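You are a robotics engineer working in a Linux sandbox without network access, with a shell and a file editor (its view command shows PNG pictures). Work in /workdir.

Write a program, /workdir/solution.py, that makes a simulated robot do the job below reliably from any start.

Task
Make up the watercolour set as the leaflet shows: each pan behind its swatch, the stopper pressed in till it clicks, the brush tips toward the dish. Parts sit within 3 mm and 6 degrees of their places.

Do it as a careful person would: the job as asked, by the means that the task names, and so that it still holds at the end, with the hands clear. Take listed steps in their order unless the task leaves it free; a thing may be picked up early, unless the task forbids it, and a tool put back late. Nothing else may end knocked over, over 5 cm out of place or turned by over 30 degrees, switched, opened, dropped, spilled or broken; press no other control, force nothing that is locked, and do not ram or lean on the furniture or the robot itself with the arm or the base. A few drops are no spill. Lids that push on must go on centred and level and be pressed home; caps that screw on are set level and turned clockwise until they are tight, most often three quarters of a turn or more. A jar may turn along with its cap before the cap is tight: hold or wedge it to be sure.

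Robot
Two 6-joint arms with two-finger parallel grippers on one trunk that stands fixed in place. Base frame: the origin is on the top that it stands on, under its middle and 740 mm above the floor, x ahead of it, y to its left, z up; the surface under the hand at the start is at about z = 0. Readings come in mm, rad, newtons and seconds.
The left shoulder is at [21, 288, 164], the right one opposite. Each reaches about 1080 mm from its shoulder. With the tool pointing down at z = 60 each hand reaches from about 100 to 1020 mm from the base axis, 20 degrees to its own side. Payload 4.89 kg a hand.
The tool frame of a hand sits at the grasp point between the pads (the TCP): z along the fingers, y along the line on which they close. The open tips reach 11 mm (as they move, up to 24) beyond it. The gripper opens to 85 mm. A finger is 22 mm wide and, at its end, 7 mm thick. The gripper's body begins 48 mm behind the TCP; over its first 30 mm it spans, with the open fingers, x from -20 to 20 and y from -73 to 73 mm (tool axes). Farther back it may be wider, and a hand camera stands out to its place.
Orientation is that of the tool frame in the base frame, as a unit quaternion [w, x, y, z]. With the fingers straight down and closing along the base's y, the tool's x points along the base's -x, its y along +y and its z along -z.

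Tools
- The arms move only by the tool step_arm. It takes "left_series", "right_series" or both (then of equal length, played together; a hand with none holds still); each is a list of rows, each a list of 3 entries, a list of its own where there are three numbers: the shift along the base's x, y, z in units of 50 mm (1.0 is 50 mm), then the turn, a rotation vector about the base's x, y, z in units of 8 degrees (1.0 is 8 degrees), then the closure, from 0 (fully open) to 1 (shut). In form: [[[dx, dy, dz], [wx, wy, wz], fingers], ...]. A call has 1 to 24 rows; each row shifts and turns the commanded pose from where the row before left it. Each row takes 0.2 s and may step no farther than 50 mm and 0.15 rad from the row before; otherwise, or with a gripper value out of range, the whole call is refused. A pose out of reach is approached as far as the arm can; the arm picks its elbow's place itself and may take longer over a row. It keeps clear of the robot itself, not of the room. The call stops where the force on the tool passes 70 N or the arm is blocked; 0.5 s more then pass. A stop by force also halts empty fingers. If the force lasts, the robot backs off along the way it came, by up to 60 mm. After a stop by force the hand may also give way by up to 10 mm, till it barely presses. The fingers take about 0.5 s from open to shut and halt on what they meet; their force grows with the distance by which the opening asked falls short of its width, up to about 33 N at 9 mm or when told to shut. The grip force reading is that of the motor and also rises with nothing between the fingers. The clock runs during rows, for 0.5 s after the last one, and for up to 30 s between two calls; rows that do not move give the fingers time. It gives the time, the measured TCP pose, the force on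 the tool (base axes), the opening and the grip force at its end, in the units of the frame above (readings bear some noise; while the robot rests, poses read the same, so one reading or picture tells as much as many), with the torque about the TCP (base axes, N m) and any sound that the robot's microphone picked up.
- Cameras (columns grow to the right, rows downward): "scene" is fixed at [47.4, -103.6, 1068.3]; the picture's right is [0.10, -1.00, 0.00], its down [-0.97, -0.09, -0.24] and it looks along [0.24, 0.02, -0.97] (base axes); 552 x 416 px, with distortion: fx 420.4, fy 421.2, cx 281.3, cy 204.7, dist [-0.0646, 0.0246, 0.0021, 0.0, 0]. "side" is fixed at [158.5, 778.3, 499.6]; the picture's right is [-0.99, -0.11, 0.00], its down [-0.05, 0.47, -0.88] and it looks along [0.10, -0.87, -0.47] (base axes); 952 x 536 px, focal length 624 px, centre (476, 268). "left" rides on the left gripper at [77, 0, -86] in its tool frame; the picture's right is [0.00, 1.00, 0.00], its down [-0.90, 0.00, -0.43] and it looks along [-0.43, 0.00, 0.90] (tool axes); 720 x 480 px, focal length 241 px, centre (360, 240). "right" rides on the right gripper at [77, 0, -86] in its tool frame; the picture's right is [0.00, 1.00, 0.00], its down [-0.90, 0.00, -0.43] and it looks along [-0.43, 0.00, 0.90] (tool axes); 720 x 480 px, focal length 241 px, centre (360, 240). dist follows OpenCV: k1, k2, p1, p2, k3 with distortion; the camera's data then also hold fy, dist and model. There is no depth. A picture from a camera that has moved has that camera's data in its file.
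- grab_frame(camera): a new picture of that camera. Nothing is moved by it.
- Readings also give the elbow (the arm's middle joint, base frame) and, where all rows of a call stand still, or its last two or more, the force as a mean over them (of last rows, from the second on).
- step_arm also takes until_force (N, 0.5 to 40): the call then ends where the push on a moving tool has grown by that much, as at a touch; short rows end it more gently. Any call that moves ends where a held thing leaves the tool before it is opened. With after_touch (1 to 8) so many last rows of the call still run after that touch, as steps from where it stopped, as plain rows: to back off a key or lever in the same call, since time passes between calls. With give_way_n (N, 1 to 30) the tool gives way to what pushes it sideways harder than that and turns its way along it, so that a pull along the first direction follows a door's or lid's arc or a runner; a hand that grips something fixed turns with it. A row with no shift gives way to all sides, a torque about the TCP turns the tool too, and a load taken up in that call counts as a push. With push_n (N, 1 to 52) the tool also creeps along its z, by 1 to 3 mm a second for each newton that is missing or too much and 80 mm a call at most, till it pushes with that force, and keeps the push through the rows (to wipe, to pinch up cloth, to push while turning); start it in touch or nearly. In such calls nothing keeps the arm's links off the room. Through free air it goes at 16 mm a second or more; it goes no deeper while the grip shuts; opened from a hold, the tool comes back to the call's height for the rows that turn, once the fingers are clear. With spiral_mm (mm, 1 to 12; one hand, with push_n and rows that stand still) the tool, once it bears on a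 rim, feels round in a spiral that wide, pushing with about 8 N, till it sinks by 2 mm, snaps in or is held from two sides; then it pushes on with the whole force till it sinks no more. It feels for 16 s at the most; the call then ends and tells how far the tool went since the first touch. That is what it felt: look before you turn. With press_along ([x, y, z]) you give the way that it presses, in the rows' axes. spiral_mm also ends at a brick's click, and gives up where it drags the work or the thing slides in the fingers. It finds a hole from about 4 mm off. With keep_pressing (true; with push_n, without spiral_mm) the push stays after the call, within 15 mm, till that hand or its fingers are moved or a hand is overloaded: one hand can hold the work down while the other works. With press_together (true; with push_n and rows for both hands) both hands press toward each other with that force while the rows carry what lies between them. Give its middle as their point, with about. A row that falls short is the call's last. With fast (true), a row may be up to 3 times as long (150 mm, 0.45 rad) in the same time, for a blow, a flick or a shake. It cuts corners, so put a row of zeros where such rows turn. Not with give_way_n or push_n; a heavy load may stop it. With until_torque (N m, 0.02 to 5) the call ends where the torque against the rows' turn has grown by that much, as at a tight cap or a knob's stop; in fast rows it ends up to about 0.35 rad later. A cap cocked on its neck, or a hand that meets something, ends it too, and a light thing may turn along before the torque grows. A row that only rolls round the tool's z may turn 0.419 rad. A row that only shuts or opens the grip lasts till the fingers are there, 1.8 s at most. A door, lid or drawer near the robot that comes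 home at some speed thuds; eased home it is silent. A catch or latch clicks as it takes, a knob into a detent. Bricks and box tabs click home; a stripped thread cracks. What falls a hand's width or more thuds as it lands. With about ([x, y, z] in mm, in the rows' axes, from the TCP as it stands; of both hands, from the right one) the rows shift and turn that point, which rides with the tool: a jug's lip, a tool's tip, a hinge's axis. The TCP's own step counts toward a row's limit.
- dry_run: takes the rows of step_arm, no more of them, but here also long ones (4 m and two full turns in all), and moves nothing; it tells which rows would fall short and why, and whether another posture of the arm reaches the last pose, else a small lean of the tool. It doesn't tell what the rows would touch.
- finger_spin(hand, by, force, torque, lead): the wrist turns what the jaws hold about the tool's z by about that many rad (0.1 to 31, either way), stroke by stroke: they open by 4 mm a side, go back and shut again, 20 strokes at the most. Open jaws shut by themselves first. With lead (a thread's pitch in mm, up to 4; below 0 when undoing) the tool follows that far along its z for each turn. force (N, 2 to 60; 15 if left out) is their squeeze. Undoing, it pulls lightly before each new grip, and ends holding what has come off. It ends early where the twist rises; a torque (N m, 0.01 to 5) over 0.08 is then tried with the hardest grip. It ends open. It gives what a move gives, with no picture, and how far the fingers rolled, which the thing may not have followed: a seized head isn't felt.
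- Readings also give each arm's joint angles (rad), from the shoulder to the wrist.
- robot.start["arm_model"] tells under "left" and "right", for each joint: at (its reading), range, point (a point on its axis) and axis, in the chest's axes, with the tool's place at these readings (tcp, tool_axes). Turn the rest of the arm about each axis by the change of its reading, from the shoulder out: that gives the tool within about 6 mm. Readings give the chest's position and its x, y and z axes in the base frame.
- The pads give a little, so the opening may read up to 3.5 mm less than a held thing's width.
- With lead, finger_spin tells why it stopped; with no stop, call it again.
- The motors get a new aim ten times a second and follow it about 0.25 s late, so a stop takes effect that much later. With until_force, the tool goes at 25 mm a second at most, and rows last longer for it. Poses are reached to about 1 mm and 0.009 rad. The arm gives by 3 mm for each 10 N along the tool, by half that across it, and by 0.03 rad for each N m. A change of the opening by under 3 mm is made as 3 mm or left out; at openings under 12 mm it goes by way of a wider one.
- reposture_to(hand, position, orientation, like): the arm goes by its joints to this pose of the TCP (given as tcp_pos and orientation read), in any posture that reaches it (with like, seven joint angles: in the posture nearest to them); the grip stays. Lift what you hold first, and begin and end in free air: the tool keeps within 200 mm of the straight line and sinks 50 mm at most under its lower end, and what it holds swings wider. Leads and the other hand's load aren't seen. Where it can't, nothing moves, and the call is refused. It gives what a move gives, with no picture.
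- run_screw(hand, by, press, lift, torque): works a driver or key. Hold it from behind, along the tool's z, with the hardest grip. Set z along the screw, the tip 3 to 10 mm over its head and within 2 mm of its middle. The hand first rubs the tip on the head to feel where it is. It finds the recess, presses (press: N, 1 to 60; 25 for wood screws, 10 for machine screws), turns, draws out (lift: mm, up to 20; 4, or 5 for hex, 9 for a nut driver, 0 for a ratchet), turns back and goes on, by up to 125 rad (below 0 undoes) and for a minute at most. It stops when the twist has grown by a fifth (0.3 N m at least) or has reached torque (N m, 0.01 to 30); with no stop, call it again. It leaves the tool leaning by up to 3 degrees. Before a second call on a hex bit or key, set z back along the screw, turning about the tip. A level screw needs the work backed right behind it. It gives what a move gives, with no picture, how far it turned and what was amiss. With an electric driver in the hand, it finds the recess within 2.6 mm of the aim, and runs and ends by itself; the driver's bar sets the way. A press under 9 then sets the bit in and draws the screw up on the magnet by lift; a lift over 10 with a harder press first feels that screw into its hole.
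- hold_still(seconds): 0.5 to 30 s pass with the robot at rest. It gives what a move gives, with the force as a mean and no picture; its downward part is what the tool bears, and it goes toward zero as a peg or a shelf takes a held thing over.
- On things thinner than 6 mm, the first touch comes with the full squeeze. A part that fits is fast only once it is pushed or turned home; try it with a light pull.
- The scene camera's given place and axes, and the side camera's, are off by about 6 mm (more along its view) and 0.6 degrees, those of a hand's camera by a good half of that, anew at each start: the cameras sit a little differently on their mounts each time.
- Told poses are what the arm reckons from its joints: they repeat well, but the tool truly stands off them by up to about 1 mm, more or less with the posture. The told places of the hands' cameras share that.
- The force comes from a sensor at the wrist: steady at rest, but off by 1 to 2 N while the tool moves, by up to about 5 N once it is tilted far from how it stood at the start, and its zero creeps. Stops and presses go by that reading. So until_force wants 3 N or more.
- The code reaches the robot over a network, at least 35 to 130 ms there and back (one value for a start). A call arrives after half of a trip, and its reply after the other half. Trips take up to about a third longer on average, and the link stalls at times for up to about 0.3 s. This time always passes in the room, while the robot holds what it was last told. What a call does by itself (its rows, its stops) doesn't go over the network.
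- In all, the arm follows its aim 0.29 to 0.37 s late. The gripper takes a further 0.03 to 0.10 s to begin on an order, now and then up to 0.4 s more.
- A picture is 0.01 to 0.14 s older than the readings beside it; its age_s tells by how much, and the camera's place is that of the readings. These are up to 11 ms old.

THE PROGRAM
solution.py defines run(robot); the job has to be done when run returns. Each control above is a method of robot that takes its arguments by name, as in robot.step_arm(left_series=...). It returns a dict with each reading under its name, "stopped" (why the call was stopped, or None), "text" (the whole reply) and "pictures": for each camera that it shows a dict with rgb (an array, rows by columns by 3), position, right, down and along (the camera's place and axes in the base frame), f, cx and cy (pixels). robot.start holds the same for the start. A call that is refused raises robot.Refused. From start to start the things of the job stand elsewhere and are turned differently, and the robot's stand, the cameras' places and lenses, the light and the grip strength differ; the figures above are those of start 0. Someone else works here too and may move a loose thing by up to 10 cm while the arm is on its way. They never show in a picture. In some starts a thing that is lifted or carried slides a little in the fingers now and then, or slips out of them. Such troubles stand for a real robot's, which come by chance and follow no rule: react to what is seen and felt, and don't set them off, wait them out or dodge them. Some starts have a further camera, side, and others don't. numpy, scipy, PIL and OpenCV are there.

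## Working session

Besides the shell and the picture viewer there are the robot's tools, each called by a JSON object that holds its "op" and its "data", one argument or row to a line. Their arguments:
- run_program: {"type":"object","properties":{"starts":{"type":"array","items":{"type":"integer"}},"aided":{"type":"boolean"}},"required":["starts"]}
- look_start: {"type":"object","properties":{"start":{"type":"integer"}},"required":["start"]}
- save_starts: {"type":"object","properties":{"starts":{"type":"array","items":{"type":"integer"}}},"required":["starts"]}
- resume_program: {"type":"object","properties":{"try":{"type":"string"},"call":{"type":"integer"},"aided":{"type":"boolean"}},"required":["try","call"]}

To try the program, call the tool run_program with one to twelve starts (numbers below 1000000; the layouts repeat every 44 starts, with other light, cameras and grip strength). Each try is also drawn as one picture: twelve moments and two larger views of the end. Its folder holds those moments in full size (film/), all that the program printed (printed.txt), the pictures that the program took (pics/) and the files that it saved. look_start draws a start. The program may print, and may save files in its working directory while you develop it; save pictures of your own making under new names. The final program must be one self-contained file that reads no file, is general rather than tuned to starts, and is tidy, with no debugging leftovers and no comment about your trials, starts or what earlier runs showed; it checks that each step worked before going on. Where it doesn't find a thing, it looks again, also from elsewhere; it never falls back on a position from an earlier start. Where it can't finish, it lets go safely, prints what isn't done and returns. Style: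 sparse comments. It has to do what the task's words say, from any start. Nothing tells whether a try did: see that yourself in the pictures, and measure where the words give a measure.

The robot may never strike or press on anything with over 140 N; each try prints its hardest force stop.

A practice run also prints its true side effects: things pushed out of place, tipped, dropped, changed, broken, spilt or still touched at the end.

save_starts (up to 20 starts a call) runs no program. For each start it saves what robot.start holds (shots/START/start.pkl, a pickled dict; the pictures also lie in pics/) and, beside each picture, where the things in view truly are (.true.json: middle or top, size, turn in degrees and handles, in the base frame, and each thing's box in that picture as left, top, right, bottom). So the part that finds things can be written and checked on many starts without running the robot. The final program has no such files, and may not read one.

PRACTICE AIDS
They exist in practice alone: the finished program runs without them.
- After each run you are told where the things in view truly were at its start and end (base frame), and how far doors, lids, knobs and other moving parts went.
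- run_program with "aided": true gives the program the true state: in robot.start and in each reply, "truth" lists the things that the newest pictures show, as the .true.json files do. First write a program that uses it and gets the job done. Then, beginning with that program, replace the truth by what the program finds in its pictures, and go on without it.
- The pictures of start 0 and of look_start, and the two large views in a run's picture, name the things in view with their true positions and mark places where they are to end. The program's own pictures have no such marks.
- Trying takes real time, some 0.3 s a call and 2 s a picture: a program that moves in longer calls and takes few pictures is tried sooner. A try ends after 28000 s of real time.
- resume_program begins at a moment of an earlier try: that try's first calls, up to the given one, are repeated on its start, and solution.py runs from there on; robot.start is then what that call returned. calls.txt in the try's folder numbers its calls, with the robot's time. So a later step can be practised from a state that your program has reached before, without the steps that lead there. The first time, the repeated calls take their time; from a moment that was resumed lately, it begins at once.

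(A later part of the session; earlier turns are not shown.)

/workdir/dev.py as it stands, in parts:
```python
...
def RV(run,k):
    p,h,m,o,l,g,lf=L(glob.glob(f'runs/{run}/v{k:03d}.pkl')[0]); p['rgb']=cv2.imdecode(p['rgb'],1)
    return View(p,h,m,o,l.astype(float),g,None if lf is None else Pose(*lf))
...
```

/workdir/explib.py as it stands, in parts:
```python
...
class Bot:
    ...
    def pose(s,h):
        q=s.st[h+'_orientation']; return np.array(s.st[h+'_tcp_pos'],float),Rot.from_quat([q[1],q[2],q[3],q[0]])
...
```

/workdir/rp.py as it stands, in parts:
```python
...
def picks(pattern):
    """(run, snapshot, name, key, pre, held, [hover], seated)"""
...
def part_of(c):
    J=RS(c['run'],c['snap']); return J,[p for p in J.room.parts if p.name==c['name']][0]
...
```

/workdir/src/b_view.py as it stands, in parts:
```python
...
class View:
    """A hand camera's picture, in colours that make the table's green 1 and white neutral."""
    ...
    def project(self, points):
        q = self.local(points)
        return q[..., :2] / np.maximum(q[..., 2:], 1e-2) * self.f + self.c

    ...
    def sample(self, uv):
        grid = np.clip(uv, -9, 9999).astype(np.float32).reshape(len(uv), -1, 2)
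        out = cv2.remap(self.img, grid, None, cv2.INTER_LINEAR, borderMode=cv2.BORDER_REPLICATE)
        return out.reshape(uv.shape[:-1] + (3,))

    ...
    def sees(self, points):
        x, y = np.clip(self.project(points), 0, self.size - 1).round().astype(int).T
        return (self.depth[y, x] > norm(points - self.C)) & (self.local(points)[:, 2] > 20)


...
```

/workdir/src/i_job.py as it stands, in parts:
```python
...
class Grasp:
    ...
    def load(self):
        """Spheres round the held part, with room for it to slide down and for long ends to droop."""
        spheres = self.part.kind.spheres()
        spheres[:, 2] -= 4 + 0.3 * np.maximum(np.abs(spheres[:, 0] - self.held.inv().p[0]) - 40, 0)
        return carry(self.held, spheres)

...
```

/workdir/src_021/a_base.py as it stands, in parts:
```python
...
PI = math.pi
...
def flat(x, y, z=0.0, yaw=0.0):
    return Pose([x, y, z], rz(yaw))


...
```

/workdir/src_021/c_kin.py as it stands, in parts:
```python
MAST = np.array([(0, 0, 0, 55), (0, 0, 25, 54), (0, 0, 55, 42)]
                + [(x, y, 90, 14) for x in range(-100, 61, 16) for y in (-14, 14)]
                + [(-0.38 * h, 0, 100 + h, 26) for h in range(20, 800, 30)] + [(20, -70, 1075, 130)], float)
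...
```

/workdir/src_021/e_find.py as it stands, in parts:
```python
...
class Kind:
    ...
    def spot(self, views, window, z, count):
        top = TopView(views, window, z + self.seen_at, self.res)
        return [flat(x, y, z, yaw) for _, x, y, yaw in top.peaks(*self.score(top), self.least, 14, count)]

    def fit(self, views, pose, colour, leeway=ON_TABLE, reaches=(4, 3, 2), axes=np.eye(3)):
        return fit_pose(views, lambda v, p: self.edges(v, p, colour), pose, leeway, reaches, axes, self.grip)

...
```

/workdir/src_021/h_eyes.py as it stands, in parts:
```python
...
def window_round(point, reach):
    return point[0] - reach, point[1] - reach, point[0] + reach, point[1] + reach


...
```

{"op": "run_program", "data": {
  "starts": [41,129,173,217,85,1004,2010,3036,4038,5002,6029,7011]
}}

```text
start 41: the program ran to its end; ended at 614 s after 497 calls; force stops 0; side effects: none; picture: runs/023_start41/film.png
truly, at the start (base frame, mm): yellow paint pan middle [171.0, 126.0, 8.0], turned -69.0 degrees; orange paint pan middle [165.0, 238.0, 8.0], turned -115.0 degrees; red paint pan middle [354.0, 339.0, 8.0], turned -91.0 degrees; pink paint pan middle [282.0, 432.0, 8.0], turned -83.0 degrees; purple paint pan middle [383.0, 209.0, 8.0], turned -72.0 degrees; blue paint pan middle [221.0, 275.0, 8.0], turned 95.0 degrees; teal paint pan middle [181.0, 194.0, 8.0], turned -82.0 degrees; green paint pan middle [299.0, 228.0, 8.0], turned -79.0 degrees; beige paint pan middle [291.0, 323.0, 8.0], turned -80.0 degrees; brown paint pan middle [332.0, 384.0, 8.0], turned -97.0 degrees; grey paint pan middle [245.0, 219.0, 8.0], turned -102.0 degrees; black paint pan middle [320.0, 274.0, 8.0], turned -92.0 degrees; mixing dish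 middle [300.0, -188.0, 9.0], turned 10.0 degrees; water pot middle [164.0, 46.0, 21.0], turned 96.0 degrees; brush rest middle [164.0, -204.0, 12.0], turned -179.0 degrees; small cane brush middle [393.0, -202.0, 24.0], turned -90.0 degrees
truly, at the end (base frame, mm): yellow paint pan middle [368.0, 158.0, 20.0], turned 89.0 degrees; orange paint pan middle [368.0, 131.0, 20.0], turned -89.0 degrees; red paint pan middle [369.0, 104.0, 20.0], turned -90.0 degrees; pink paint pan middle [368.0, 77.0, 20.0], turned -90.0 degrees; purple paint pan middle [368.0, 50.0, 20.0], turned -90.0 degrees; blue paint pan middle [368.0, 23.0, 20.0], turned 90.0 degrees; teal paint pan middle [317.0, 157.0, 20.0], turned 90.0 degrees; green paint pan middle [316.0, 131.0, 20.0], turned 90.0 degrees; beige paint pan middle [316.0, 104.0, 20.0], turned -90.0 degrees; brown paint pan middle [316.0, 77.0, 20.0], turned -90.0 degrees; grey paint pan middle [316.0, 50.0, 20.0], turned -90.0 degrees; black paint pan middle [317.0, 23.0, 20.0], turned 90.0 degrees; mixing dish middle [265.0, -39.0, 21.0], turned -48.0 degrees; water pot middle [352.0, -38.0, 33.0], turned 66.0 degrees; brush rest middle [251.0, 138.0, 24.0], turned 91.0 degrees; small cane brush middle [267.0, 84.0, 36.0], turned -90.0 degrees
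The set is made up.

start 129: the program ran to its end; ended at 605 s after 489 calls; force stops 0; side effects: none; picture: runs/023_start129/film.png
truly, at the start (base frame, mm): yellow paint pan middle [171.0, 126.0, 8.0], turned -69.0 degrees; orange paint pan middle [165.0, 238.0, 8.0], turned -115.0 degrees; red paint pan middle [354.0, 339.0, 8.0], turned -91.0 degrees; pink paint pan middle [282.0, 432.0, 8.0], turned -83.0 degrees; purple paint pan middle [383.0, 209.0, 8.0], turned -72.0 degrees; blue paint pan middle [221.0, 275.0, 8.0], turned 95.0 degrees; teal paint pan middle [181.0, 194.0, 8.0], turned -82.0 degrees; green paint pan middle [299.0, 228.0, 8.0], turned -79.0 degrees; beige paint pan middle [291.0, 323.0, 8.0], turned -80.0 degrees; brown paint pan middle [332.0, 384.0, 8.0], turned -97.0 degrees; grey paint pan middle [245.0, 219.0, 8.0], turned -102.0 degrees; black paint pan middle [320.0, 274.0, 8.0], turned -92.0 degrees; mixing dish middle [300.0, -188.0, 9.0], turned 10.0 degrees; water pot middle [164.0, 46.0, 21.0], turned 96.0 degrees; brush rest middle [164.0, -204.0, 12.0], turned -179.0 degrees; small cane brush middle [393.0, -202.0, 24.0], turned -90.0 degrees
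truly, at the end (base frame, mm): yellow paint pan middle [368.0, 158.0, 20.0], turned 90.0 degrees; orange paint pan middle [369.0, 131.0, 20.0], turned 90.0 degrees; red paint pan middle [369.0, 104.0, 20.0], turned -90.0 degrees; pink paint pan middle [369.0, 77.0, 20.0], turned -89.0 degrees; purple paint pan middle [369.0, 50.0, 20.0], turned -89.0 degrees; blue paint pan middle [369.0, 23.0, 20.0], turned 90.0 degrees; teal paint pan middle [317.0, 158.0, 20.0], turned 90.0 degrees; green paint pan middle [317.0, 131.0, 20.0], turned 90.0 degrees; beige paint pan middle [317.0, 104.0, 20.0], turned -90.0 degrees; brown paint pan middle [317.0, 77.0, 20.0], turned -90.0 degrees; grey paint pan middle [317.0, 50.0, 20.0], turned -90.0 degrees; black paint pan middle [317.0, 23.0, 20.0], turned -90.0 degrees; mixing dish middle [265.0, -38.0, 21.0], turned -46.0 degrees; water pot middle [354.0, -38.0, 33.0], turned 67.0 degrees; brush rest middle [252.0, 138.0, 24.0], turned 90.0 degrees; small cane brush middle [268.0, 85.0, 36.0], turned -90.0 degrees
The set is made up.

start 173: the program ran to its end; ended at 666 s after 508 calls; force stops 0; side effects: none; picture: runs/023_start173/film.png
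truly, at the start (base frame, mm): yellow paint pan middle [171.0, 126.0, 8.0], turned -69.0 degrees; orange paint pan middle [165.0, 238.0, 8.0], turned -115.0 degrees; red paint pan middle [354.0, 339.0, 8.0], turned -91.0 degrees; pink paint pan middle [282.0, 432.0, 8.0], turned -83.0 degrees; purple paint pan middle [383.0, 209.0, 8.0], turned -72.0 degrees; blue paint pan middle [221.0, 275.0, 8.0], turned 95.0 degrees; teal paint pan middle [181.0, 194.0, 8.0], turned -82.0 degrees; green paint pan middle [299.0, 228.0, 8.0], turned -79.0 degrees; beige paint pan middle [291.0, 323.0, 8.0], turned -80.0 degrees; brown paint pan middle [332.0, 384.0, 8.0], turned -97.0 degrees; grey paint pan middle [245.0, 219.0, 8.0], turned -102.0 degrees; black paint pan middle [320.0, 274.0, 8.0], turned -92.0 degrees; mixing dish middle [300.0, -188.0, 9.0], turned 10.0 degrees; water pot middle [164.0, 46.0, 21.0], turned 96.0 degrees; brush rest middle [164.0, -204.0, 12.0], turned -179.0 degrees; small cane brush middle [393.0, -202.0, 24.0], turned -90.0 degrees
truly, at the end (base frame, mm): yellow paint pan middle [369.0, 158.0, 20.0], turned 90.0 degrees; orange paint pan middle [369.0, 131.0, 20.0], turned 90.0 degrees; red paint pan middle [369.0, 104.0, 20.0], turned -90.0 degrees; pink paint pan middle [369.0, 77.0, 20.0], turned -90.0 degrees; purple paint pan middle [369.0, 50.0, 20.0], turned -90.0 degrees; blue paint pan middle [369.0, 23.0, 20.0], turned 90.0 degrees; teal paint pan middle [317.0, 158.0, 20.0], turned 90.0 degrees; green paint pan middle [317.0, 131.0, 20.0], turned 90.0 degrees; beige paint pan middle [317.0, 104.0, 20.0], turned -90.0 degrees; brown paint pan middle [317.0, 77.0, 20.0], turned -90.0 degrees; grey paint pan middle [317.0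, 50.0, 20.0], turned -90.0 degrees; black paint pan middle [317.0, 23.0, 20.0], turned -90.0 degrees; mixing dish middle [265.0, -38.0, 21.0], turned -49.0 degrees; water pot middle [354.0, -38.0, 33.0], turned 68.0 degrees; brush rest middle [252.0, 138.0, 24.0], turned 90.0 degrees; small cane brush middle [267.0, 85.0, 36.0], turned -89.0 degrees
yellow pan: the yellow pan is not where it was
The set is made up.

start 217: the program ran to its end; ended at 592 s after 501 calls; force stops 0; side effects: none; picture: runs/023_start217/film.png
truly, at the start (base frame, mm): yellow paint pan middle [171.0, 126.0, 8.0], turned -69.0 degrees; orange paint pan middle [165.0, 238.0, 8.0], turned -115.0 degrees; red paint pan middle [354.0, 339.0, 8.0], turned -91.0 degrees; pink paint pan middle [282.0, 432.0, 8.0], turned -83.0 degrees; purple paint pan middle [383.0, 209.0, 8.0], turned -72.0 degrees; blue paint pan middle [221.0, 275.0, 8.0], turned 95.0 degrees; teal paint pan middle [181.0, 194.0, 8.0], turned -82.0 degrees; green paint pan middle [299.0, 228.0, 8.0], turned -79.0 degrees; beige paint pan middle [291.0, 323.0, 8.0], turned -80.0 degrees; brown paint pan middle [332.0, 384.0, 8.0], turned -97.0 degrees; grey paint pan middle [245.0, 219.0, 8.0], turned -102.0 degrees; black paint pan middle [320.0, 274.0, 8.0], turned -92.0 degrees; mixing dish middle [300.0, -188.0, 9.0], turned 10.0 degrees; water pot middle [164.0, 46.0, 21.0], turned 96.0 degrees; brush rest middle [164.0, -204.0, 12.0], turned -179.0 degrees; small cane brush middle [393.0, -202.0, 24.0], turned -90.0 degrees
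truly, at the end (base frame, mm): yellow paint pan middle [368.0, 158.0, 20.0], turned 91.0 degrees; orange paint pan middle [368.0, 131.0, 20.0], turned 90.0 degrees; red paint pan middle [369.0, 104.0, 20.0], turned -90.0 degrees; pink paint pan middle [369.0, 77.0, 20.0], turned -90.0 degrees; purple paint pan middle [368.0, 50.0, 20.0], turned -90.0 degrees; blue paint pan middle [368.0, 23.0, 20.0], turned 90.0 degrees; teal paint pan middle [317.0, 158.0, 20.0], turned 90.0 degrees; green paint pan middle [317.0, 131.0, 20.0], turned 90.0 degrees; beige paint pan middle [316.0, 104.0, 20.0], turned -90.0 degrees; brown paint pan middle [317.0, 77.0, 20.0], turned -90.0 degrees; grey paint pan middle [316.0, 50.0, 20.0], turned -90.0 degrees; black paint pan middle [317.0, 23.0, 20.0], turned -90.0 degrees; mixing dish middle [265.0, -38.0, 21.0], turned -48.0 degrees; water pot middle [353.0, -38.0, 33.0], turned 69.0 degrees; brush rest middle [252.0, 138.0, 24.0], turned 90.0 degrees; small cane brush middle [237.0, 84.0, 36.0], turned -90.0 degrees
purple pan: the purple pan is not where it was
The set is made up.

start 85: the program ran to its end; ended at 609 s after 499 calls; force stops 0; side effects: none; picture: runs/023_start85/film.png
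truly, at the start (base frame, mm): yellow paint pan middle [171.0, 126.0, 8.0], turned -69.0 degrees; orange paint pan middle [165.0, 238.0, 8.0], turned -115.0 degrees; red paint pan middle [354.0, 339.0, 8.0], turned -91.0 degrees; pink paint pan middle [282.0, 432.0, 8.0], turned -83.0 degrees; purple paint pan middle [383.0, 209.0, 8.0], turned -72.0 degrees; blue paint pan middle [221.0, 275.0, 8.0], turned 95.0 degrees; teal paint pan middle [181.0, 194.0, 8.0], turned -82.0 degrees; green paint pan middle [299.0, 228.0, 8.0], turned -79.0 degrees; beige paint pan middle [291.0, 323.0, 8.0], turned -80.0 degrees; brown paint pan middle [332.0, 384.0, 8.0], turned -97.0 degrees; grey paint pan middle [245.0, 219.0, 8.0], turned -102.0 degrees; black paint pan middle [320.0, 274.0, 8.0], turned -92.0 degrees; mixing dish middle [300.0, -188.0, 9.0], turned 10.0 degrees; water pot middle [164.0, 46.0, 21.0], turned 96.0 degrees; brush rest middle [164.0, -204.0, 12.0], turned -179.0 degrees; small cane brush middle [393.0, -202.0, 24.0], turned -90.0 degrees
truly, at the end (base frame, mm): yellow paint pan middle [369.0, 158.0, 20.0], turned 90.0 degrees; orange paint pan middle [369.0, 131.0, 20.0], turned 90.0 degrees; red paint pan middle [369.0, 104.0, 20.0], turned -90.0 degrees; pink paint pan middle [369.0, 77.0, 20.0], turned -90.0 degrees; purple paint pan middle [369.0, 50.0, 20.0], turned -90.0 degrees; blue paint pan middle [369.0, 23.0, 20.0], turned 90.0 degrees; teal paint pan middle [317.0, 158.0, 20.0], turned 90.0 degrees; green paint pan middle [317.0, 131.0, 20.0], turned 89.0 degrees; beige paint pan middle [317.0, 104.0, 20.0], turned -90.0 degrees; brown paint pan middle [317.0, 77.0, 20.0], turned -90.0 degrees; grey paint pan middle [317.0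, 50.0, 20.0], turned -90.0 degrees; black paint pan middle [317.0, 23.0, 20.0], turned -90.0 degrees; mixing dish middle [265.0, -38.0, 21.0], turned -51.0 degrees; water pot middle [353.0, -38.0, 33.0], turned 65.0 degrees; brush rest middle [252.0, 138.0, 24.0], turned 90.0 degrees; small cane brush middle [268.0, 85.0, 36.0], turned -90.0 degrees
The set is made up.

start 1004: the program ran to its end; ended at 646 s after 513 calls; force stops 0; side effects: none; picture: runs/023_start1004/film.png
truly, at the start (base frame, mm): yellow paint pan middle [308.0, 222.0, 8.0], turned -97.0 degrees; orange paint pan middle [232.0, 274.0, 8.0], turned -82.0 degrees; red paint pan middle [456.0, 347.0, 8.0], turned -70.0 degrees; pink paint pan middle [176.0, 309.0, 8.0], turned -73.0 degrees; purple paint pan middle [358.0, 208.0, 8.0], turned -86.0 degrees; blue paint pan middle [257.0, 421.0, 8.0], turned -2.0 degrees; teal paint pan middle [382.0, 324.0, 8.0], turned -101.0 degrees; green paint pan middle [375.0, 283.0, 8.0], turned -97.0 degrees; beige paint pan middle [271.0, 334.0, 8.0], turned -80.0 degrees; brown paint pan middle [324.0, 373.0, 8.0], turned 166.0 degrees; grey paint pan middle [128.0, 209.0, 8.0], turned -114.0 degrees; black paint pan middle [233.0, 225.0, 8.0], turned -72.0 degrees; mixing dish middle [224.0, -253.0, 9.0], turned -95.0 degrees; water pot middle [208.0, -334.0, 21.0], turned -60.0 degrees; brush rest middle [388.0, -368.0, 12.0], turned 93.0 degrees; small cane brush middle [393.0, -202.0, 24.0], turned -90.0 degrees
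truly, at the end (base frame, mm): yellow paint pan middle [368.0, 159.0, 20.0], turned -90.0 degrees; orange paint pan middle [369.0, 131.0, 20.0], turned 90.0 degrees; red paint pan middle [369.0, 105.0, 20.0], turned 90.0 degrees; pink paint pan middle [368.0, 78.0, 20.0], turned -90.0 degrees; purple paint pan middle [369.0, 51.0, 20.0], turned -91.0 degrees; blue paint pan middle [369.0, 24.0, 20.0], turned 90.0 degrees; teal paint pan middle [316.0, 158.0, 20.0], turned -90.0 degrees; green paint pan middle [317.0, 131.0, 20.0], turned -90.0 degrees; beige paint pan middle [316.0, 104.0, 20.0], turned -90.0 degrees; brown paint pan middle [316.0, 78.0, 20.0], turned 90.0 degrees; grey paint pan middle [316.0, 51.0, 20.0], turned -90.0 degrees; black paint pan middle [317.0, 24.0, 20.0], turned -88.0 degrees; mixing dish middle [265.0, -37.0, 21.0], turned -67.0 degrees; water pot middle [353.0, -37.0, 33.0], turned 2.0 degrees; brush rest middle [252.0, 138.0, 24.0], turned -90.0 degrees; small cane brush middle [267.0, 86.0, 36.0], turned -90.0 degrees
The set is made up.

start 2010: the program ran to its end; ended at 701 s after 544 calls; force stops 0; side effects: none; picture: runs/023_start2010/film.png
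truly, at the start (base frame, mm): yellow paint pan middle [342.0, 231.0, 8.0], turned -95.0 degrees; orange paint pan middle [178.0, 223.0, 8.0], turned -83.0 degrees; red paint pan middle [465.0, 337.0, 8.0], turned -126.0 degrees; pink paint pan middle [482.0, 399.0, 8.0], turned -56.0 degrees; purple paint pan middle [497.0, 174.0, 8.0], turned -74.0 degrees; blue paint pan middle [220.0, 399.0, 8.0], turned -131.0 degrees; teal paint pan middle [337.0, 328.0, 8.0], turned 82.0 degrees; green paint pan middle [416.0, 249.0, 8.0], turned -101.0 degrees; beige paint pan middle [197.0, 342.0, 8.0], turned 134.0 degrees; brown paint pan middle [316.0, 401.0, 8.0], turned -102.0 degrees; grey paint pan middle [159.0, 145.0, 8.0], turned -100.0 degrees; black paint pan middle [230.0, 170.0, 8.0], turned -121.0 degrees; mixing dish middle [384.0, -197.0, 9.0], turned -88.0 degrees; water pot middle [191.0, 93.0, 21.0], turned 80.0 degrees; brush rest middle [491.0, 109.0, 12.0], turned 120.0 degrees; small cane brush middle [443.0, -202.0, 24.0], turned -90.0 degrees
truly, at the end (base frame, mm): yellow paint pan middle [419.0, 157.0, 20.0], turned 91.0 degrees; orange paint pan middle [419.0, 130.0, 20.0], turned 90.0 degrees; red paint pan middle [419.0, 103.0, 20.0], turned -89.0 degrees; pink paint pan middle [419.0, 76.0, 20.0], turned -90.0 degrees; purple paint pan middle [419.0, 49.0, 20.0], turned -90.0 degrees; blue paint pan middle [419.0, 22.0, 20.0], turned -90.0 degrees; teal paint pan middle [367.0, 157.0, 20.0], turned 90.0 degrees; green paint pan middle [367.0, 130.0, 20.0], turned -91.0 degrees; beige paint pan middle [368.0, 103.0, 20.0], turned 90.0 degrees; brown paint pan middle [367.0, 76.0, 20.0], turned -91.0 degrees; grey paint pan middle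 [367.0, 49.0, 20.0], turned -89.0 degrees; black paint pan middle [367.0, 22.0, 20.0], turned 90.0 degrees; mixing dish middle [316.0, -39.0, 22.0], turned 149.0 degrees; water pot middle [403.0, -38.0, 33.0], turned 80.0 degrees; brush rest middle [302.0, 75.0, 24.0], turned -90.0 degrees; small cane brush middle [316.0, 83.0, 36.0], turned -90.0 degrees
The set is made up.

start 3036: the program ran to its end; ended at 621 s after 490 calls; force stops 0; side effects: none; picture: runs/023_start3036/film.png
truly, at the start (base frame, mm): yellow paint pan middle [303.0, 108.0, 8.0], turned -90.0 degrees; orange paint pan middle [125.0, 102.0, 8.0], turned -122.0 degrees; red paint pan middle [378.0, 218.0, 8.0], turned -89.0 degrees; pink paint pan middle [309.0, 328.0, 8.0], turned -88.0 degrees; purple paint pan middle [343.0, 125.0, 8.0], turned -180.0 degrees; blue paint pan middle [359.0, 334.0, 8.0], turned -121.0 degrees; teal paint pan middle [243.0, 168.0, 8.0], turned -89.0 degrees; green paint pan middle [371.0, 169.0, 8.0], turned -94.0 degrees; beige paint pan middle [178.0, 176.0, 8.0], turned -57.0 degrees; brown paint pan middle [246.0, 262.0, 8.0], turned -127.0 degrees; grey paint pan middle [110.0, 35.0, 8.0], turned -86.0 degrees; black paint pan middle [226.0, 114.0, 8.0], turned -68.0 degrees; mixing dish middle [236.0, -353.0, 9.0], turned -178.0 degrees; water pot middle [250.0, -463.0, 21.0], turned 8.0 degrees; brush rest middle [260.0, -232.0, 12.0], turned -28.0 degrees; small cane brush middle [393.0, -302.0, 24.0], turned -90.0 degrees
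truly, at the end (base frame, mm): yellow paint pan middle [369.0, 58.0, 20.0], turned -90.0 degrees; orange paint pan middle [369.0, 32.0, 20.0], turned 90.0 degrees; red paint pan middle [369.0, 4.0, 20.0], turned 90.0 degrees; pink paint pan middle [369.0, -23.0, 20.0], turned -90.0 degrees; purple paint pan middle [369.0, -50.0, 20.0], turned 89.0 degrees; blue paint pan middle [369.0, -77.0, 20.0], turned 90.0 degrees; teal paint pan middle [317.0, 58.0, 20.0], turned 90.0 degrees; green paint pan middle [317.0, 31.0, 20.0], turned 90.0 degrees; beige paint pan middle [317.0, 4.0, 20.0], turned 91.0 degrees; brown paint pan middle [317.0, -23.0, 20.0], turned -90.0 degrees; grey paint pan middle [317.0, -50.0, 20.0], turned -90.0 degrees; black paint pan middle [317.0, -77.0, 20.0], turned -90.0 degrees; mixing dish middle [265.0, -138.0, 21.0], turned 151.0 degrees; water pot middle [353.0, -138.0, 33.0], turned 40.0 degrees; brush rest middle [252.0, 38.0, 24.0], turned 90.0 degrees; small cane brush middle [238.0, -16.0, 36.0], turned -89.0 degrees
The set is made up.

start 4038: the program ran to its end; ended at 616 s after 487 calls; force stops 0; side effects: none; picture: runs/023_start4038/film.png
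truly, at the start (base frame, mm): yellow paint pan middle [335.0, 176.0, 8.0], turned -99.0 degrees; orange paint pan middle [193.0, 189.0, 8.0], turned 10.0 degrees; red paint pan middle [463.0, 276.0, 8.0], turned -71.0 degrees; pink paint pan middle [264.0, 232.0, 8.0], turned -76.0 degrees; purple paint pan middle [490.0, 164.0, 8.0], turned -92.0 degrees; blue paint pan middle [278.0, 332.0, 8.0], turned 94.0 degrees; teal paint pan middle [400.0, 275.0, 8.0], turned -88.0 degrees; green paint pan middle [429.0, 204.0, 8.0], turned -109.0 degrees; beige paint pan middle [247.0, 280.0, 8.0], turned -112.0 degrees; brown paint pan middle [490.0, 232.0, 8.0], turned -84.0 degrees; grey paint pan middle [194.0, 126.0, 8.0], turned -120.0 degrees; black paint pan middle [336.0, 274.0, 8.0], turned -94.0 degrees; mixing dish middle [331.0, -237.0, 9.0], turned -80.0 degrees; water pot middle [152.0, 1.0, 21.0], turned 19.0 degrees; brush rest middle [489.0, -124.0, 12.0], turned 151.0 degrees; small cane brush middle [443.0, -252.0, 24.0], turned -90.0 degrees
truly, at the end (base frame, mm): yellow paint pan middle [419.0, 108.0, 20.0], turned -90.0 degrees; orange paint pan middle [419.0, 81.0, 20.0], turned 90.0 degrees; red paint pan middle [419.0, 54.0, 20.0], turned 90.0 degrees; pink paint pan middle [419.0, 27.0, 20.0], turned -90.0 degrees; purple paint pan middle [419.0, 0.0, 20.0], turned -90.0 degrees; blue paint pan middle [419.0, -27.0, 20.0], turned 90.0 degrees; teal paint pan middle [367.0, 108.0, 20.0], turned 90.0 degrees; green paint pan middle [367.0, 81.0, 20.0], turned -90.0 degrees; beige paint pan middle [367.0, 54.0, 20.0], turned -90.0 degrees; brown paint pan middle [367.0, 27.0, 20.0], turned -90.0 degrees; grey paint pan middle [367.0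, 0.0, 20.0], turned -90.0 degrees; black paint pan middle [367.0, -27.0, 20.0], turned 90.0 degrees; mixing dish middle [315.0, -87.0, 21.0], turned 157.0 degrees; water pot middle [404.0, -87.0, 33.0], turned 81.0 degrees; brush rest middle [302.0, 26.0, 24.0], turned -90.0 degrees; small cane brush middle [318.0, 34.0, 36.0], turned -90.0 degrees
yellow pan: the yellow pan is not where it was
The set is made up.

start 5002: the program ran to its end; ended at 806 s after 606 calls; force stops 0; side effects: none; picture: runs/023_start5002/film.png
truly, at the start (base frame, mm): yellow paint pan middle [342.0, 231.0, 8.0], turned -95.0 degrees; orange paint pan middle [178.0, 223.0, 8.0], turned -83.0 degrees; red paint pan middle [465.0, 337.0, 8.0], turned -127.0 degrees; pink paint pan middle [482.0, 399.0, 8.0], turned -56.0 degrees; purple paint pan middle [497.0, 173.0, 8.0], turned -74.0 degrees; blue paint pan middle [221.0, 399.0, 8.0], turned -131.0 degrees; teal paint pan middle [337.0, 328.0, 8.0], turned 82.0 degrees; green paint pan middle [416.0, 249.0, 8.0], turned -101.0 degrees; beige paint pan middle [197.0, 342.0, 8.0], turned 134.0 degrees; brown paint pan middle [317.0, 401.0, 8.0], turned -102.0 degrees; grey paint pan middle [159.0, 145.0, 8.0], turned -100.0 degrees; black paint pan middle [230.0, 170.0, 8.0], turned -121.0 degrees; mixing dish middle [384.0, -197.0, 9.0], turned -88.0 degrees; water pot middle [191.0, 93.0, 21.0], turned 80.0 degrees; brush rest middle [491.0, 109.0, 12.0], turned 120.0 degrees; small cane brush middle [443.0, -202.0, 24.0], turned -90.0 degrees
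truly, at the end (base frame, mm): yellow paint pan middle [418.0, 157.0, 20.0], turned 91.0 degrees; orange paint pan middle [419.0, 129.0, 20.0], turned 90.0 degrees; red paint pan middle [418.0, 103.0, 20.0], turned -89.0 degrees; pink paint pan middle [419.0, 76.0, 20.0], turned -90.0 degrees; purple paint pan middle [418.0, 49.0, 20.0], turned -90.0 degrees; blue paint pan middle [418.0, 22.0, 20.0], turned -90.0 degrees; teal paint pan middle [367.0, 157.0, 20.0], turned 90.0 degrees; green paint pan middle [367.0, 129.0, 20.0], turned -90.0 degrees; beige paint pan middle [366.0, 103.0, 20.0], turned 90.0 degrees; brown paint pan middle [367.0, 75.0, 20.0], turned -90.0 degrees; grey paint pan middle [367.0, 49.0, 20.0], turned -89.0 degrees; black paint pan middle [366.0, 22.0, 20.0], turned 89.0 degrees; mixing dish middle [314.0, -39.0, 21.0], turned 152.0 degrees; water pot middle [402.0, -39.0, 33.0], turned 78.0 degrees; brush rest middle [302.0, 75.0, 24.0], turned -90.0 degrees; small cane brush middle [317.0, 84.0, 36.0], turned -90.0 degrees
beige pan: the beige pan is not where it was
beige pan: the beige pan does not go into its place
The set is made up.

start 6029: the program ran to its end; ended at 2737 s after 2612 calls; force stops 0; side effects: none; picture: runs/023_start6029/film.png
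truly, at the start (base frame, mm): yellow paint pan middle [130.0, 183.0, 8.0], turned -52.0 degrees; orange paint pan middle [128.0, 234.0, 8.0], turned -81.0 degrees; red paint pan middle [316.0, 284.0, 8.0], turned -91.0 degrees; pink paint pan middle [247.0, 380.0, 8.0], turned -85.0 degrees; purple paint pan middle [367.0, 184.0, 8.0], turned -5.0 degrees; blue paint pan middle [197.0, 387.0, 8.0], turned -101.0 degrees; teal paint pan middle [262.0, 280.0, 8.0], turned -63.0 degrees; green paint pan middle [308.0, 183.0, 8.0], turned -118.0 degrees; beige paint pan middle [177.0, 281.0, 8.0], turned -101.0 degrees; brown paint pan middle [256.0, 337.0, 8.0], turned -88.0 degrees; grey paint pan middle [210.0, 169.0, 8.0], turned -114.0 degrees; black paint pan middle [222.0, 231.0, 8.0], turned -131.0 degrees; mixing dish middle [91.0, -235.0, 9.0], turned -93.0 degrees; water pot middle [34.0, -155.0, 21.0], turned 70.0 degrees; brush rest middle [118.0, 65.0, 12.0], turned -164.0 degrees; small cane brush middle [343.0, -252.0, 24.0], turned -90.0 degrees
truly, at the end (base frame, mm): yellow paint pan middle [320.0, 108.0, 20.0], turned 90.0 degrees; orange paint pan middle [320.0, 81.0, 20.0], turned 90.0 degrees; red paint pan middle [320.0, 54.0, 20.0], turned -90.0 degrees; pink paint pan middle [320.0, 27.0, 20.0], turned -90.0 degrees; purple paint pan middle [320.0, 0.0, 20.0], turned -90.0 degrees; blue paint pan middle [319.0, -27.0, 20.0], turned -90.0 degrees; teal paint pan middle [268.0, 108.0, 20.0], turned 90.0 degrees; green paint pan middle [268.0, 81.0, 20.0], turned -90.0 degrees; beige paint pan middle [268.0, 54.0, 20.0], turned -91.0 degrees; brown paint pan middle [268.0, 27.0, 20.0], turned -91.0 degrees; grey paint pan middle [268.0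, 0.0, 20.0], turned -90.0 degrees; black paint pan middle [268.0, -27.0, 20.0], turned -91.0 degrees; mixing dish middle [216.0, -88.0, 21.0], turned -123.0 degrees; water pot middle [303.0, -87.0, 33.0], turned 62.0 degrees; brush rest middle [203.0, 88.0, 24.0], turned -90.0 degrees; small cane brush middle [188.0, 34.0, 42.0], turned -90.0 degrees
grey pan: the grey pan is not where it was
black pan: stopped in row 18 (right hand): the held thing left the tool; the commanded pose is now the measured one
black pan: stopped in row 4 (right hand): the arm was blocked (forearm on something outside); the commanded pose is now the measured one
black pan: the black pan is not where it was
black pan: the black pan is not where it was
right rest: stopped in row 4 (right hand): the held thing left the tool; the commanded pose is now the measured one
back brush: the back brush does not go into its place
front brush: the front brush is not where it was
front brush: the front brush does not sit in its place
The front brush is not seen in its place
front brush: the front brush does not go into its place
front brush: the front brush does not go into its place
front brush: the front brush does not go into its place
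front brush: the front brush does not sit in its place
front brush: the front brush does not go into its place
front brush: the front brush does not go into its place
front brush: the front brush does not go into its place
front brush: the front brush does not go into its place
front brush: the front brush does not go into its place
The back brush is not seen in its place
The front brush is not seen in its place
front brush: the front brush does not go into its place
front brush: the front brush does not go into its place
front brush: the front brush does not go into its place
front brush: the front brush does not go into its place
front brush: the front brush does not sit in its place
front brush: the front brush does not go into its place
front brush: the front brush does not go into its place
front brush: the front brush does not go into its place
front brush: the front brush does not sit in its place
Not done: front brush.

start 7011: the program ran to its end; ended at 707 s after 583 calls; force stops 0; side effects: none; picture: runs/023_start7011/film.png
truly, at the start (base frame, mm): yellow paint pan middle [167.0, 92.0, 8.0], turned -59.0 degrees; orange paint pan middle [178.0, 167.0, 8.0], turned -89.0 degrees; red paint pan middle [371.0, 333.0, 8.0], turned -97.0 degrees; pink paint pan middle [348.0, 432.0, 8.0], turned -103.0 degrees; purple paint pan middle [306.0, 225.0, 8.0], turned -108.0 degrees; blue paint pan middle [207.0, 394.0, 8.0], turned -86.0 degrees; teal paint pan middle [310.0, 345.0, 8.0], turned -7.0 degrees; green paint pan middle [362.0, 241.0, 8.0], turned -146.0 degrees; beige paint pan middle [204.0, 289.0, 8.0], turned -128.0 degrees; brown paint pan middle [414.0, 379.0, 8.0], turned 103.0 degrees; grey paint pan middle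 [110.0, 135.0, 8.0], turned 82.0 degrees; black paint pan middle [264.0, 286.0, 8.0], turned -89.0 degrees; mixing dish middle [111.0, -159.0, 9.0], turned -119.0 degrees; water pot middle [559.0, -169.0, 21.0], turned -126.0 degrees; brush rest middle [242.0, -174.0, 12.0], turned -144.0 degrees; small cane brush middle [393.0, -202.0, 24.0], turned -90.0 degrees
truly, at the end (base frame, mm): yellow paint pan middle [369.0, 158.0, 20.0], turned 91.0 degrees; orange paint pan middle [369.0, 131.0, 20.0], turned 90.0 degrees; red paint pan middle [369.0, 105.0, 20.0], turned -89.0 degrees; pink paint pan middle [369.0, 77.0, 20.0], turned -90.0 degrees; purple paint pan middle [369.0, 51.0, 20.0], turned 90.0 degrees; blue paint pan middle [369.0, 24.0, 20.0], turned 91.0 degrees; teal paint pan middle [317.0, 158.0, 20.0], turned 91.0 degrees; green paint pan middle [317.0, 131.0, 20.0], turned -91.0 degrees; beige paint pan middle [317.0, 104.0, 20.0], turned 90.0 degrees; brown paint pan middle [317.0, 77.0, 20.0], turned 91.0 degrees; grey paint pan middle [317.0, 51.0, 20.0], turned 90.0 degrees; black paint pan middle [317.0, 23.0, 20.0], turned -89.0 degrees; mixing dish middle [265.0, -38.0, 21.0], turned 179.0 degrees; water pot middle [353.0, -37.0, 33.0], turned 115.0 degrees; brush rest middle [252.0, 138.0, 24.0], turned 90.0 degrees; small cane brush middle [267.0, 85.0, 36.0], turned -91.0 degrees
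dish: the dish is not where it was
The set is made up.
```

View /workdir/runs/023_start6029/film.png

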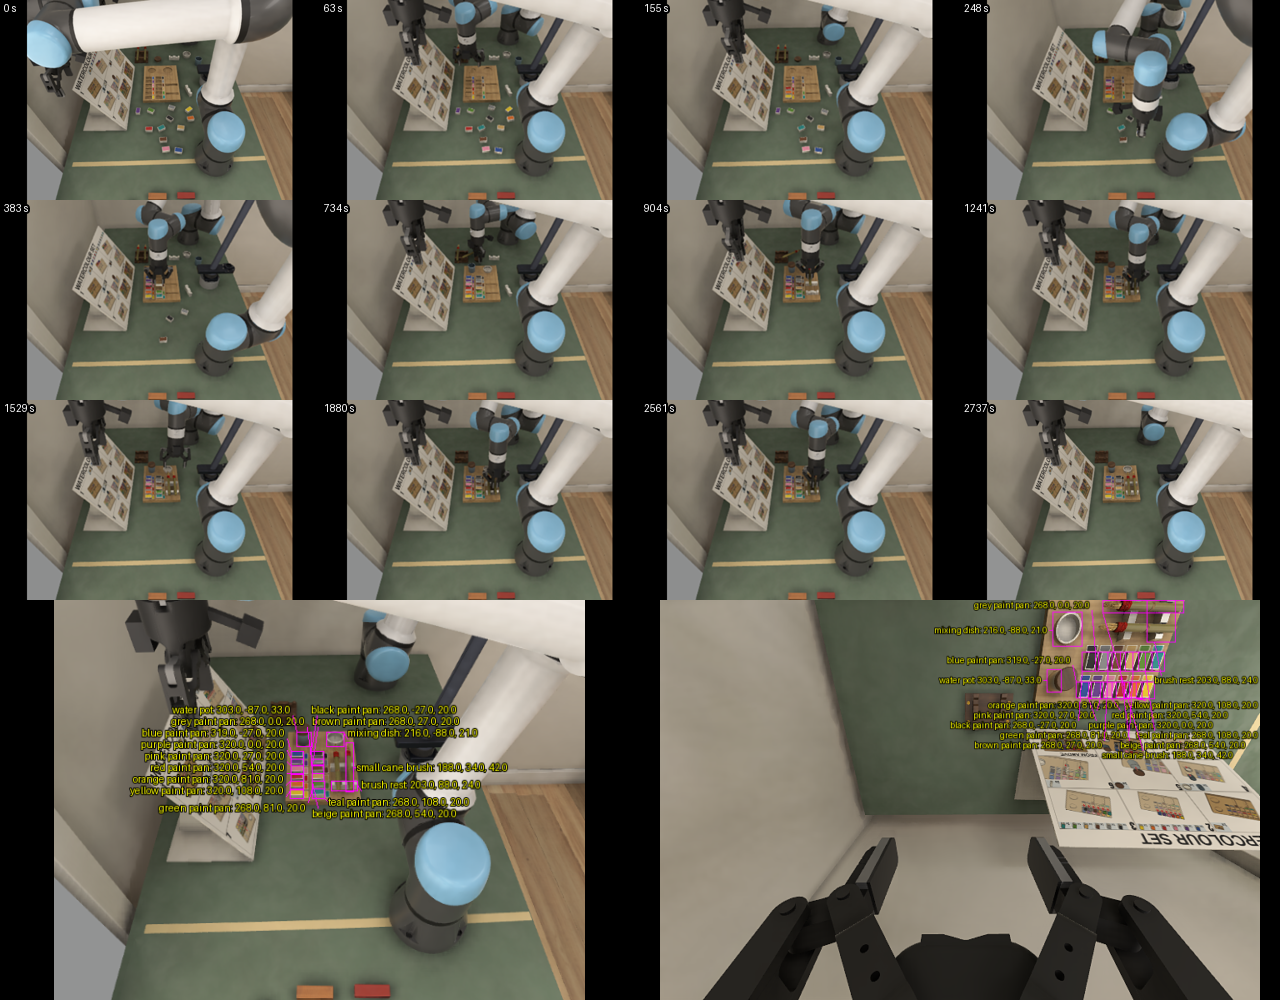

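```bash
cd /workdir && cp -r src src_023 && python - <<'E'
import json,glob,numpy as np
np.set_printoptions(precision=0,suppress=True)
fs=sorted(glob.glob('runs/023_start6029/pics/*.json'),key=lambda f:int(f.split('/')[-1].split('_')[0]))
print(len(fs)); d=json.load(open(fs[10])); print(d)
out=[]
for f in fs[55:135]:
    d=json.load(open(f)); out.append(f.split('/')[-1][:-5].replace('_right','r').replace('_left','l')+str(np.array(d['position'])).replace('.','').replace('  ',' '))
print(' '.join(out))
E
```

```text
485
{'position': [290.4, -300.9, 308.5], 'right': [0.0006, 1.0, -0.0005], 'down': [1.0, -0.0006, 0.0099], 'along': [0.0099, -0.0005, -1.0], 'f': 241.3, 'cx': 360.0, 'cy': 240.0, 'age_s': 0.031}
344r[266 -24 143] 351r[268 -23 173] 355r[260 258 156] 360r[260 258 115] 367r[268 -53 142] 372r[268 -52 132] 380r[267 -52 167] 387l[241 237 160] 390l[216 178 231] 393l[210 301 186] 397l[169 233 174] 402l[174 242 132] 408l[267 52 160] 416l[267 44 185] 422r[171 172 157] 427r[172 173 116] 436r[260 86 228] 439r[137 80 184] 443r[196 -50 111] 448r[198 -29 78] 462r[300 213 228] 465r[234 315 183] 469r[298 351 97] 474r[299 330 62] 490l[294 284 159] 493l[295 222 230] 496l[180 276 186] 501l[294 22 96] 506l[294 47 61] 526r[302 349 97] 531r[295 210 228] 534r[234 314 183] 539r[306 367 68] 545r[307 338 38] 560l[299 276 158] 565l[302 276 115] 572l[268 48 144] 579l[268 49 170] 585l[ 20 -114 184] 590l[ 19 -105 142] 596l[288 -39 171] 602l[290 -42 194] 606l[ 71 -163 157] 611l[ 72 -162 115] 617l[235 -16 144] 623l[235 -16 169] 629r[ 200 -230 158] 635r[ 200 -229 116] 641r[264 -25 177] 648r[264 -23 206] 660r[129 20 175] 666r[133 12 136] 672r[256 87 163] 677r[257 88 152] 685r[247 88 189] 690r[ 126 -203 174] 695r[ 117 -200 135] 702r[ 165 -205 228] 705r[ 165 -205 228] 710r[ 189 -154 163] 715r[ 183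 -184 137] 731l[254 379 177] 737l[246 381 134] 744l[256 24 163] 751l[248 24 187] 758r[ 387 -308 167] 763r[ 388 -307 124] 770r[217 -22 151] 773r[219 -13 148] 779r[218 -20 144] 783r[220 -22 140] 789r[218 -25 139] 794r[219 -27 137] 800r[217 -29 135] 806r[217 -33 132] 810r[218 -31 132] 816r[220 -35 130] 823r[219 -38 128] 829r[219 -39 128] 841r[224 20 229]
```

```bash
cd /workdir && python - <<'E'
import cv2,numpy as np,glob
d='runs/023_start6029/pics/'
ims=[]
for n in (690,695,702,705,710,715,731,737,744,751,770,829):
    f=glob.glob(d+f'{n}_*.png')[0]; im=cv2.imread(f)
    im=cv2.resize(im[40:340,190:530],(400,353),interpolation=cv2.INTER_CUBIC); cv2.putText(im,str(n),(5,20),0,0.7,(0,255,255),2); ims.append(im)
cv2.imwrite('v/a.png',np.vstack([np.hstack(ims[i:i+4]) for i in (0,4,8)]))
E
```

```text
(no output)
```

View /workdir/v/a.png

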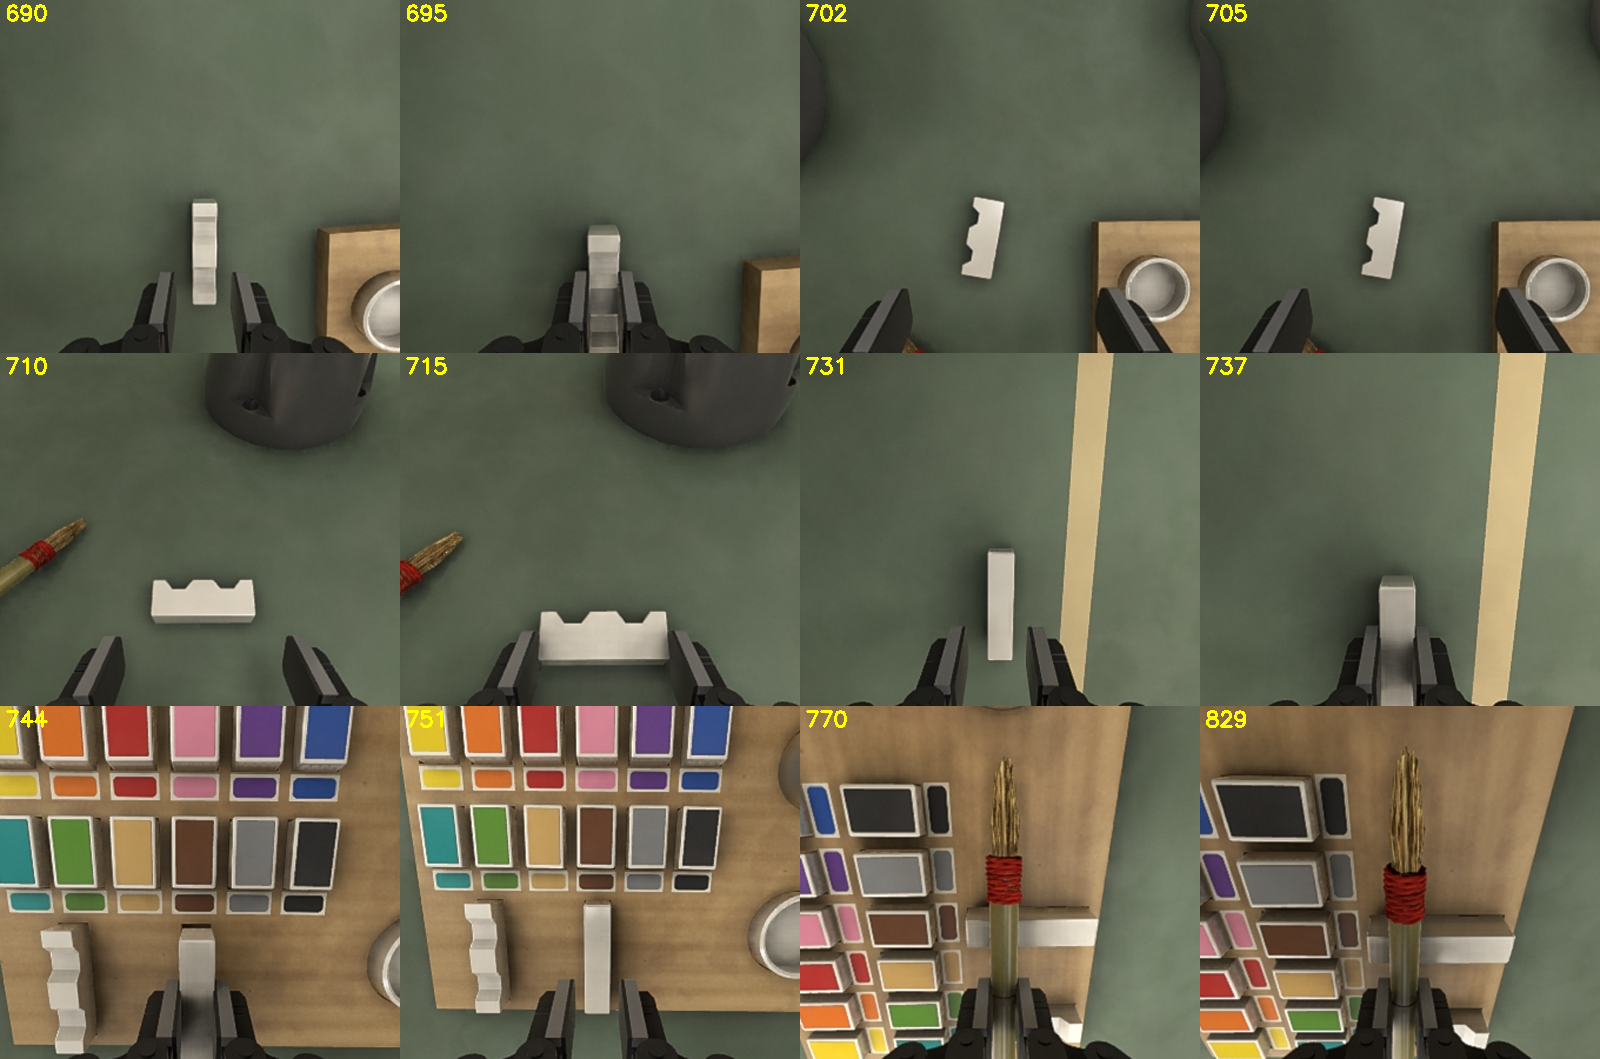

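```bash
cd /workdir && cat > u47.py <<'E'
from rp import *
import json
def PV(run,n,gain=None,opening=30):
    f=glob.glob(f'runs/{run}/pics/{n:03d}_*.png')[0]; d=json.load(open(f[:-4]+'.json')); d['rgb']=cv2.imread(f)[...,::-1]
    return View(d,f.split('_')[-1][:-4],np.zeros(6),opening,MAST[:1],gain)
YS=np.linspace(-27,27,37)
def ridges(v,pose,x=0,z=24):
    P=pose(np.c_[np.full(37,x),YS,np.full(37,z)]); ok=v.sees(P)
    if ok.sum()<18: return np.nan
    b=np.log(v.sample(v.project(P[ok]))).mean(1)
    return np.std(b-np.polyval(np.polyfit(YS[ok],b,2),YS[ok]))
if __name__=='__main__':
    R={'pre':[],'seated':[],'held':[]}
    for c in picks('01[69]_*')+picks('020_*'):
        if 'rest' not in c['name']: continue
        J,p=part_of(c)
        if p.fallen: continue
        for k in R:
            if c[k] is None: continue
            v=RV(c['run'],c[k]); g=J.room.tray@p.place if k=='seated' else p.pose
            f=REST.fit([v],g,None,reaches=(6,3,2))
            if f.support>0.5: R[k].append(ridges(v,f.pose))
    for k,r in R.items():
        r=np.array(r); print(k,len(r),np.isnan(r).sum(),np.round(np.nanpercentile(r,[0,2,10,50,90,100]),3).tolist())
    run='023_start6029'; g=PV(run,9).gain
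    for n,z,op in ((690,0,27),(731,0,27),(737,0,14),(751,12,20),(770,12,12),(829,12,12),(841,12,85)):
        v=PV(run,n,g,op); c=[202.5,26] if z else v.tool.p[:2]
        best=max((REST.fit([v],q,None,reaches=(6,3,2)) for q in REST.spot([v],window_round(c,45),z,2) or [flat(*c,z,PI/2)]),key=lambda f:f.support)
        print(n,best.pose.p,round(best.support,2),round(ridges(v,best.pose),4))
E
python u47.py 2>&1 | tail -12
```

```text
pre 73 0 [0.079, 0.082, 0.096, 0.134, 0.176, 0.248]
seated 72 0 [0.076, 0.091, 0.099, 0.131, 0.15, 0.17]
held 73 0 [0.102, 0.106, 0.136, 0.189, 0.321, 0.447]
Traceback (most recent call last):
  File "/workdir/u47.py", line 25, in <module>
    run='023_start6029'; g=PV(run,9).gain
                           ~~^^^^^^^
  File "/workdir/u47.py", line 4, in PV
    f=glob.glob(f'runs/{run}/pics/{n:03d}_*.png')[0]; d=json.load(open(f[:-4]+'.json')); d['rgb']=cv2.imread(f)[...,::-1]
      ~~~~~~~~~~~~~~~~~~~~~~~~~~~~~~~~~~~~~~~~~~~^^^
IndexError: list index out of range
```

```bash
cd /workdir && python - <<'E'
import cv2,numpy as np,glob
d='runs/023_start6029/pics/'
ims=[]
for n in (427,436,439,443,448,462,469,474,490,501,506,539):
    f=glob.glob(d+f'{n}_*.png')[0]; im=cv2.imread(f)
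    im=cv2.resize(im,(360,240),interpolation=cv2.INTER_AREA); cv2.putText(im,str(n),(5,20),0,0.7,(0,255,255),2); ims.append(im)
cv2.imwrite('v/a.png',np.vstack([np.hstack(ims[i:i+4]) for i in (0,4,8)]))
E
grep -n "grab_frame" runs/023_start6029/calls.txt | sed -n 66,84p | cut -d: -f2 | tr '\n' ';'; sed -n 385,440p runs/023_start6029/calls.txt | awk '{printf "%s:%s:%s ",$1,$2,substr($4,1,4)}'
```

```text
383 469.7 s grab_frame;388 474.9 s grab_frame;396 485.0 s grab_frame;399 487.8 s grab_frame;403 494.7 s grab_frame;408 499.9 s grab_frame;421 518.6 s grab_frame;424 521.4 s grab_frame;428 526.6 s grab_frame;433 532.0 s grab_frame;448 556.5 s grab_frame;451 558.3 s grab_frame;454 561.3 s grab_frame;458 569.4 s grab_frame;463 574.6 s grab_frame;482 608.2 s grab_frame;487 614.2 s grab_frame;490 617.0 s grab_frame;495 624.0 s grab_frame;385:472.4:step 386:473.3:step 387:474.8:step 388:474.9:grab 389:476.6:step 390:476.7:dry_ 391:477.6:step 392:481.7:step 393:483.2:step 394:483.4:dry_ 395:484.9:step 396:485.0:grab 397:485.2:dry_ 398:487.7:step 399:487.8:grab 400:491.2:dry_ 401:491.3:dry_ 402:494.6:step 403:494.7:grab 404:495.7:step 405:497.4:step 406:498.3:step 407:499.8:step 408:499.9:grab 409:501.3:step 410:501.4:dry_ 411:502.3:step 412:507.6:step 413:508.9:step 414:510.7:step 415:512.6:step 416:513.8:step 417:514.9:step 418:515.1:dry_ 419:516.0:step 420:518.5:step 421:518.6:grab 422:518.8:dry_ 423:521.3:step 424:521.4:grab 425:524.5:dry_ 426:524.6:dry_ 427:526.5:step 428:526.6:grab 429:527.8:step 430:529.5:step 431:530.5:step 432:532.0:step 433:532.0:grab 434:533.4:step 435:533.5:dry_ 436:534.4:step 437:538.6:step 438:540.0:step 439:542.4:step 440:543.9:step 
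```

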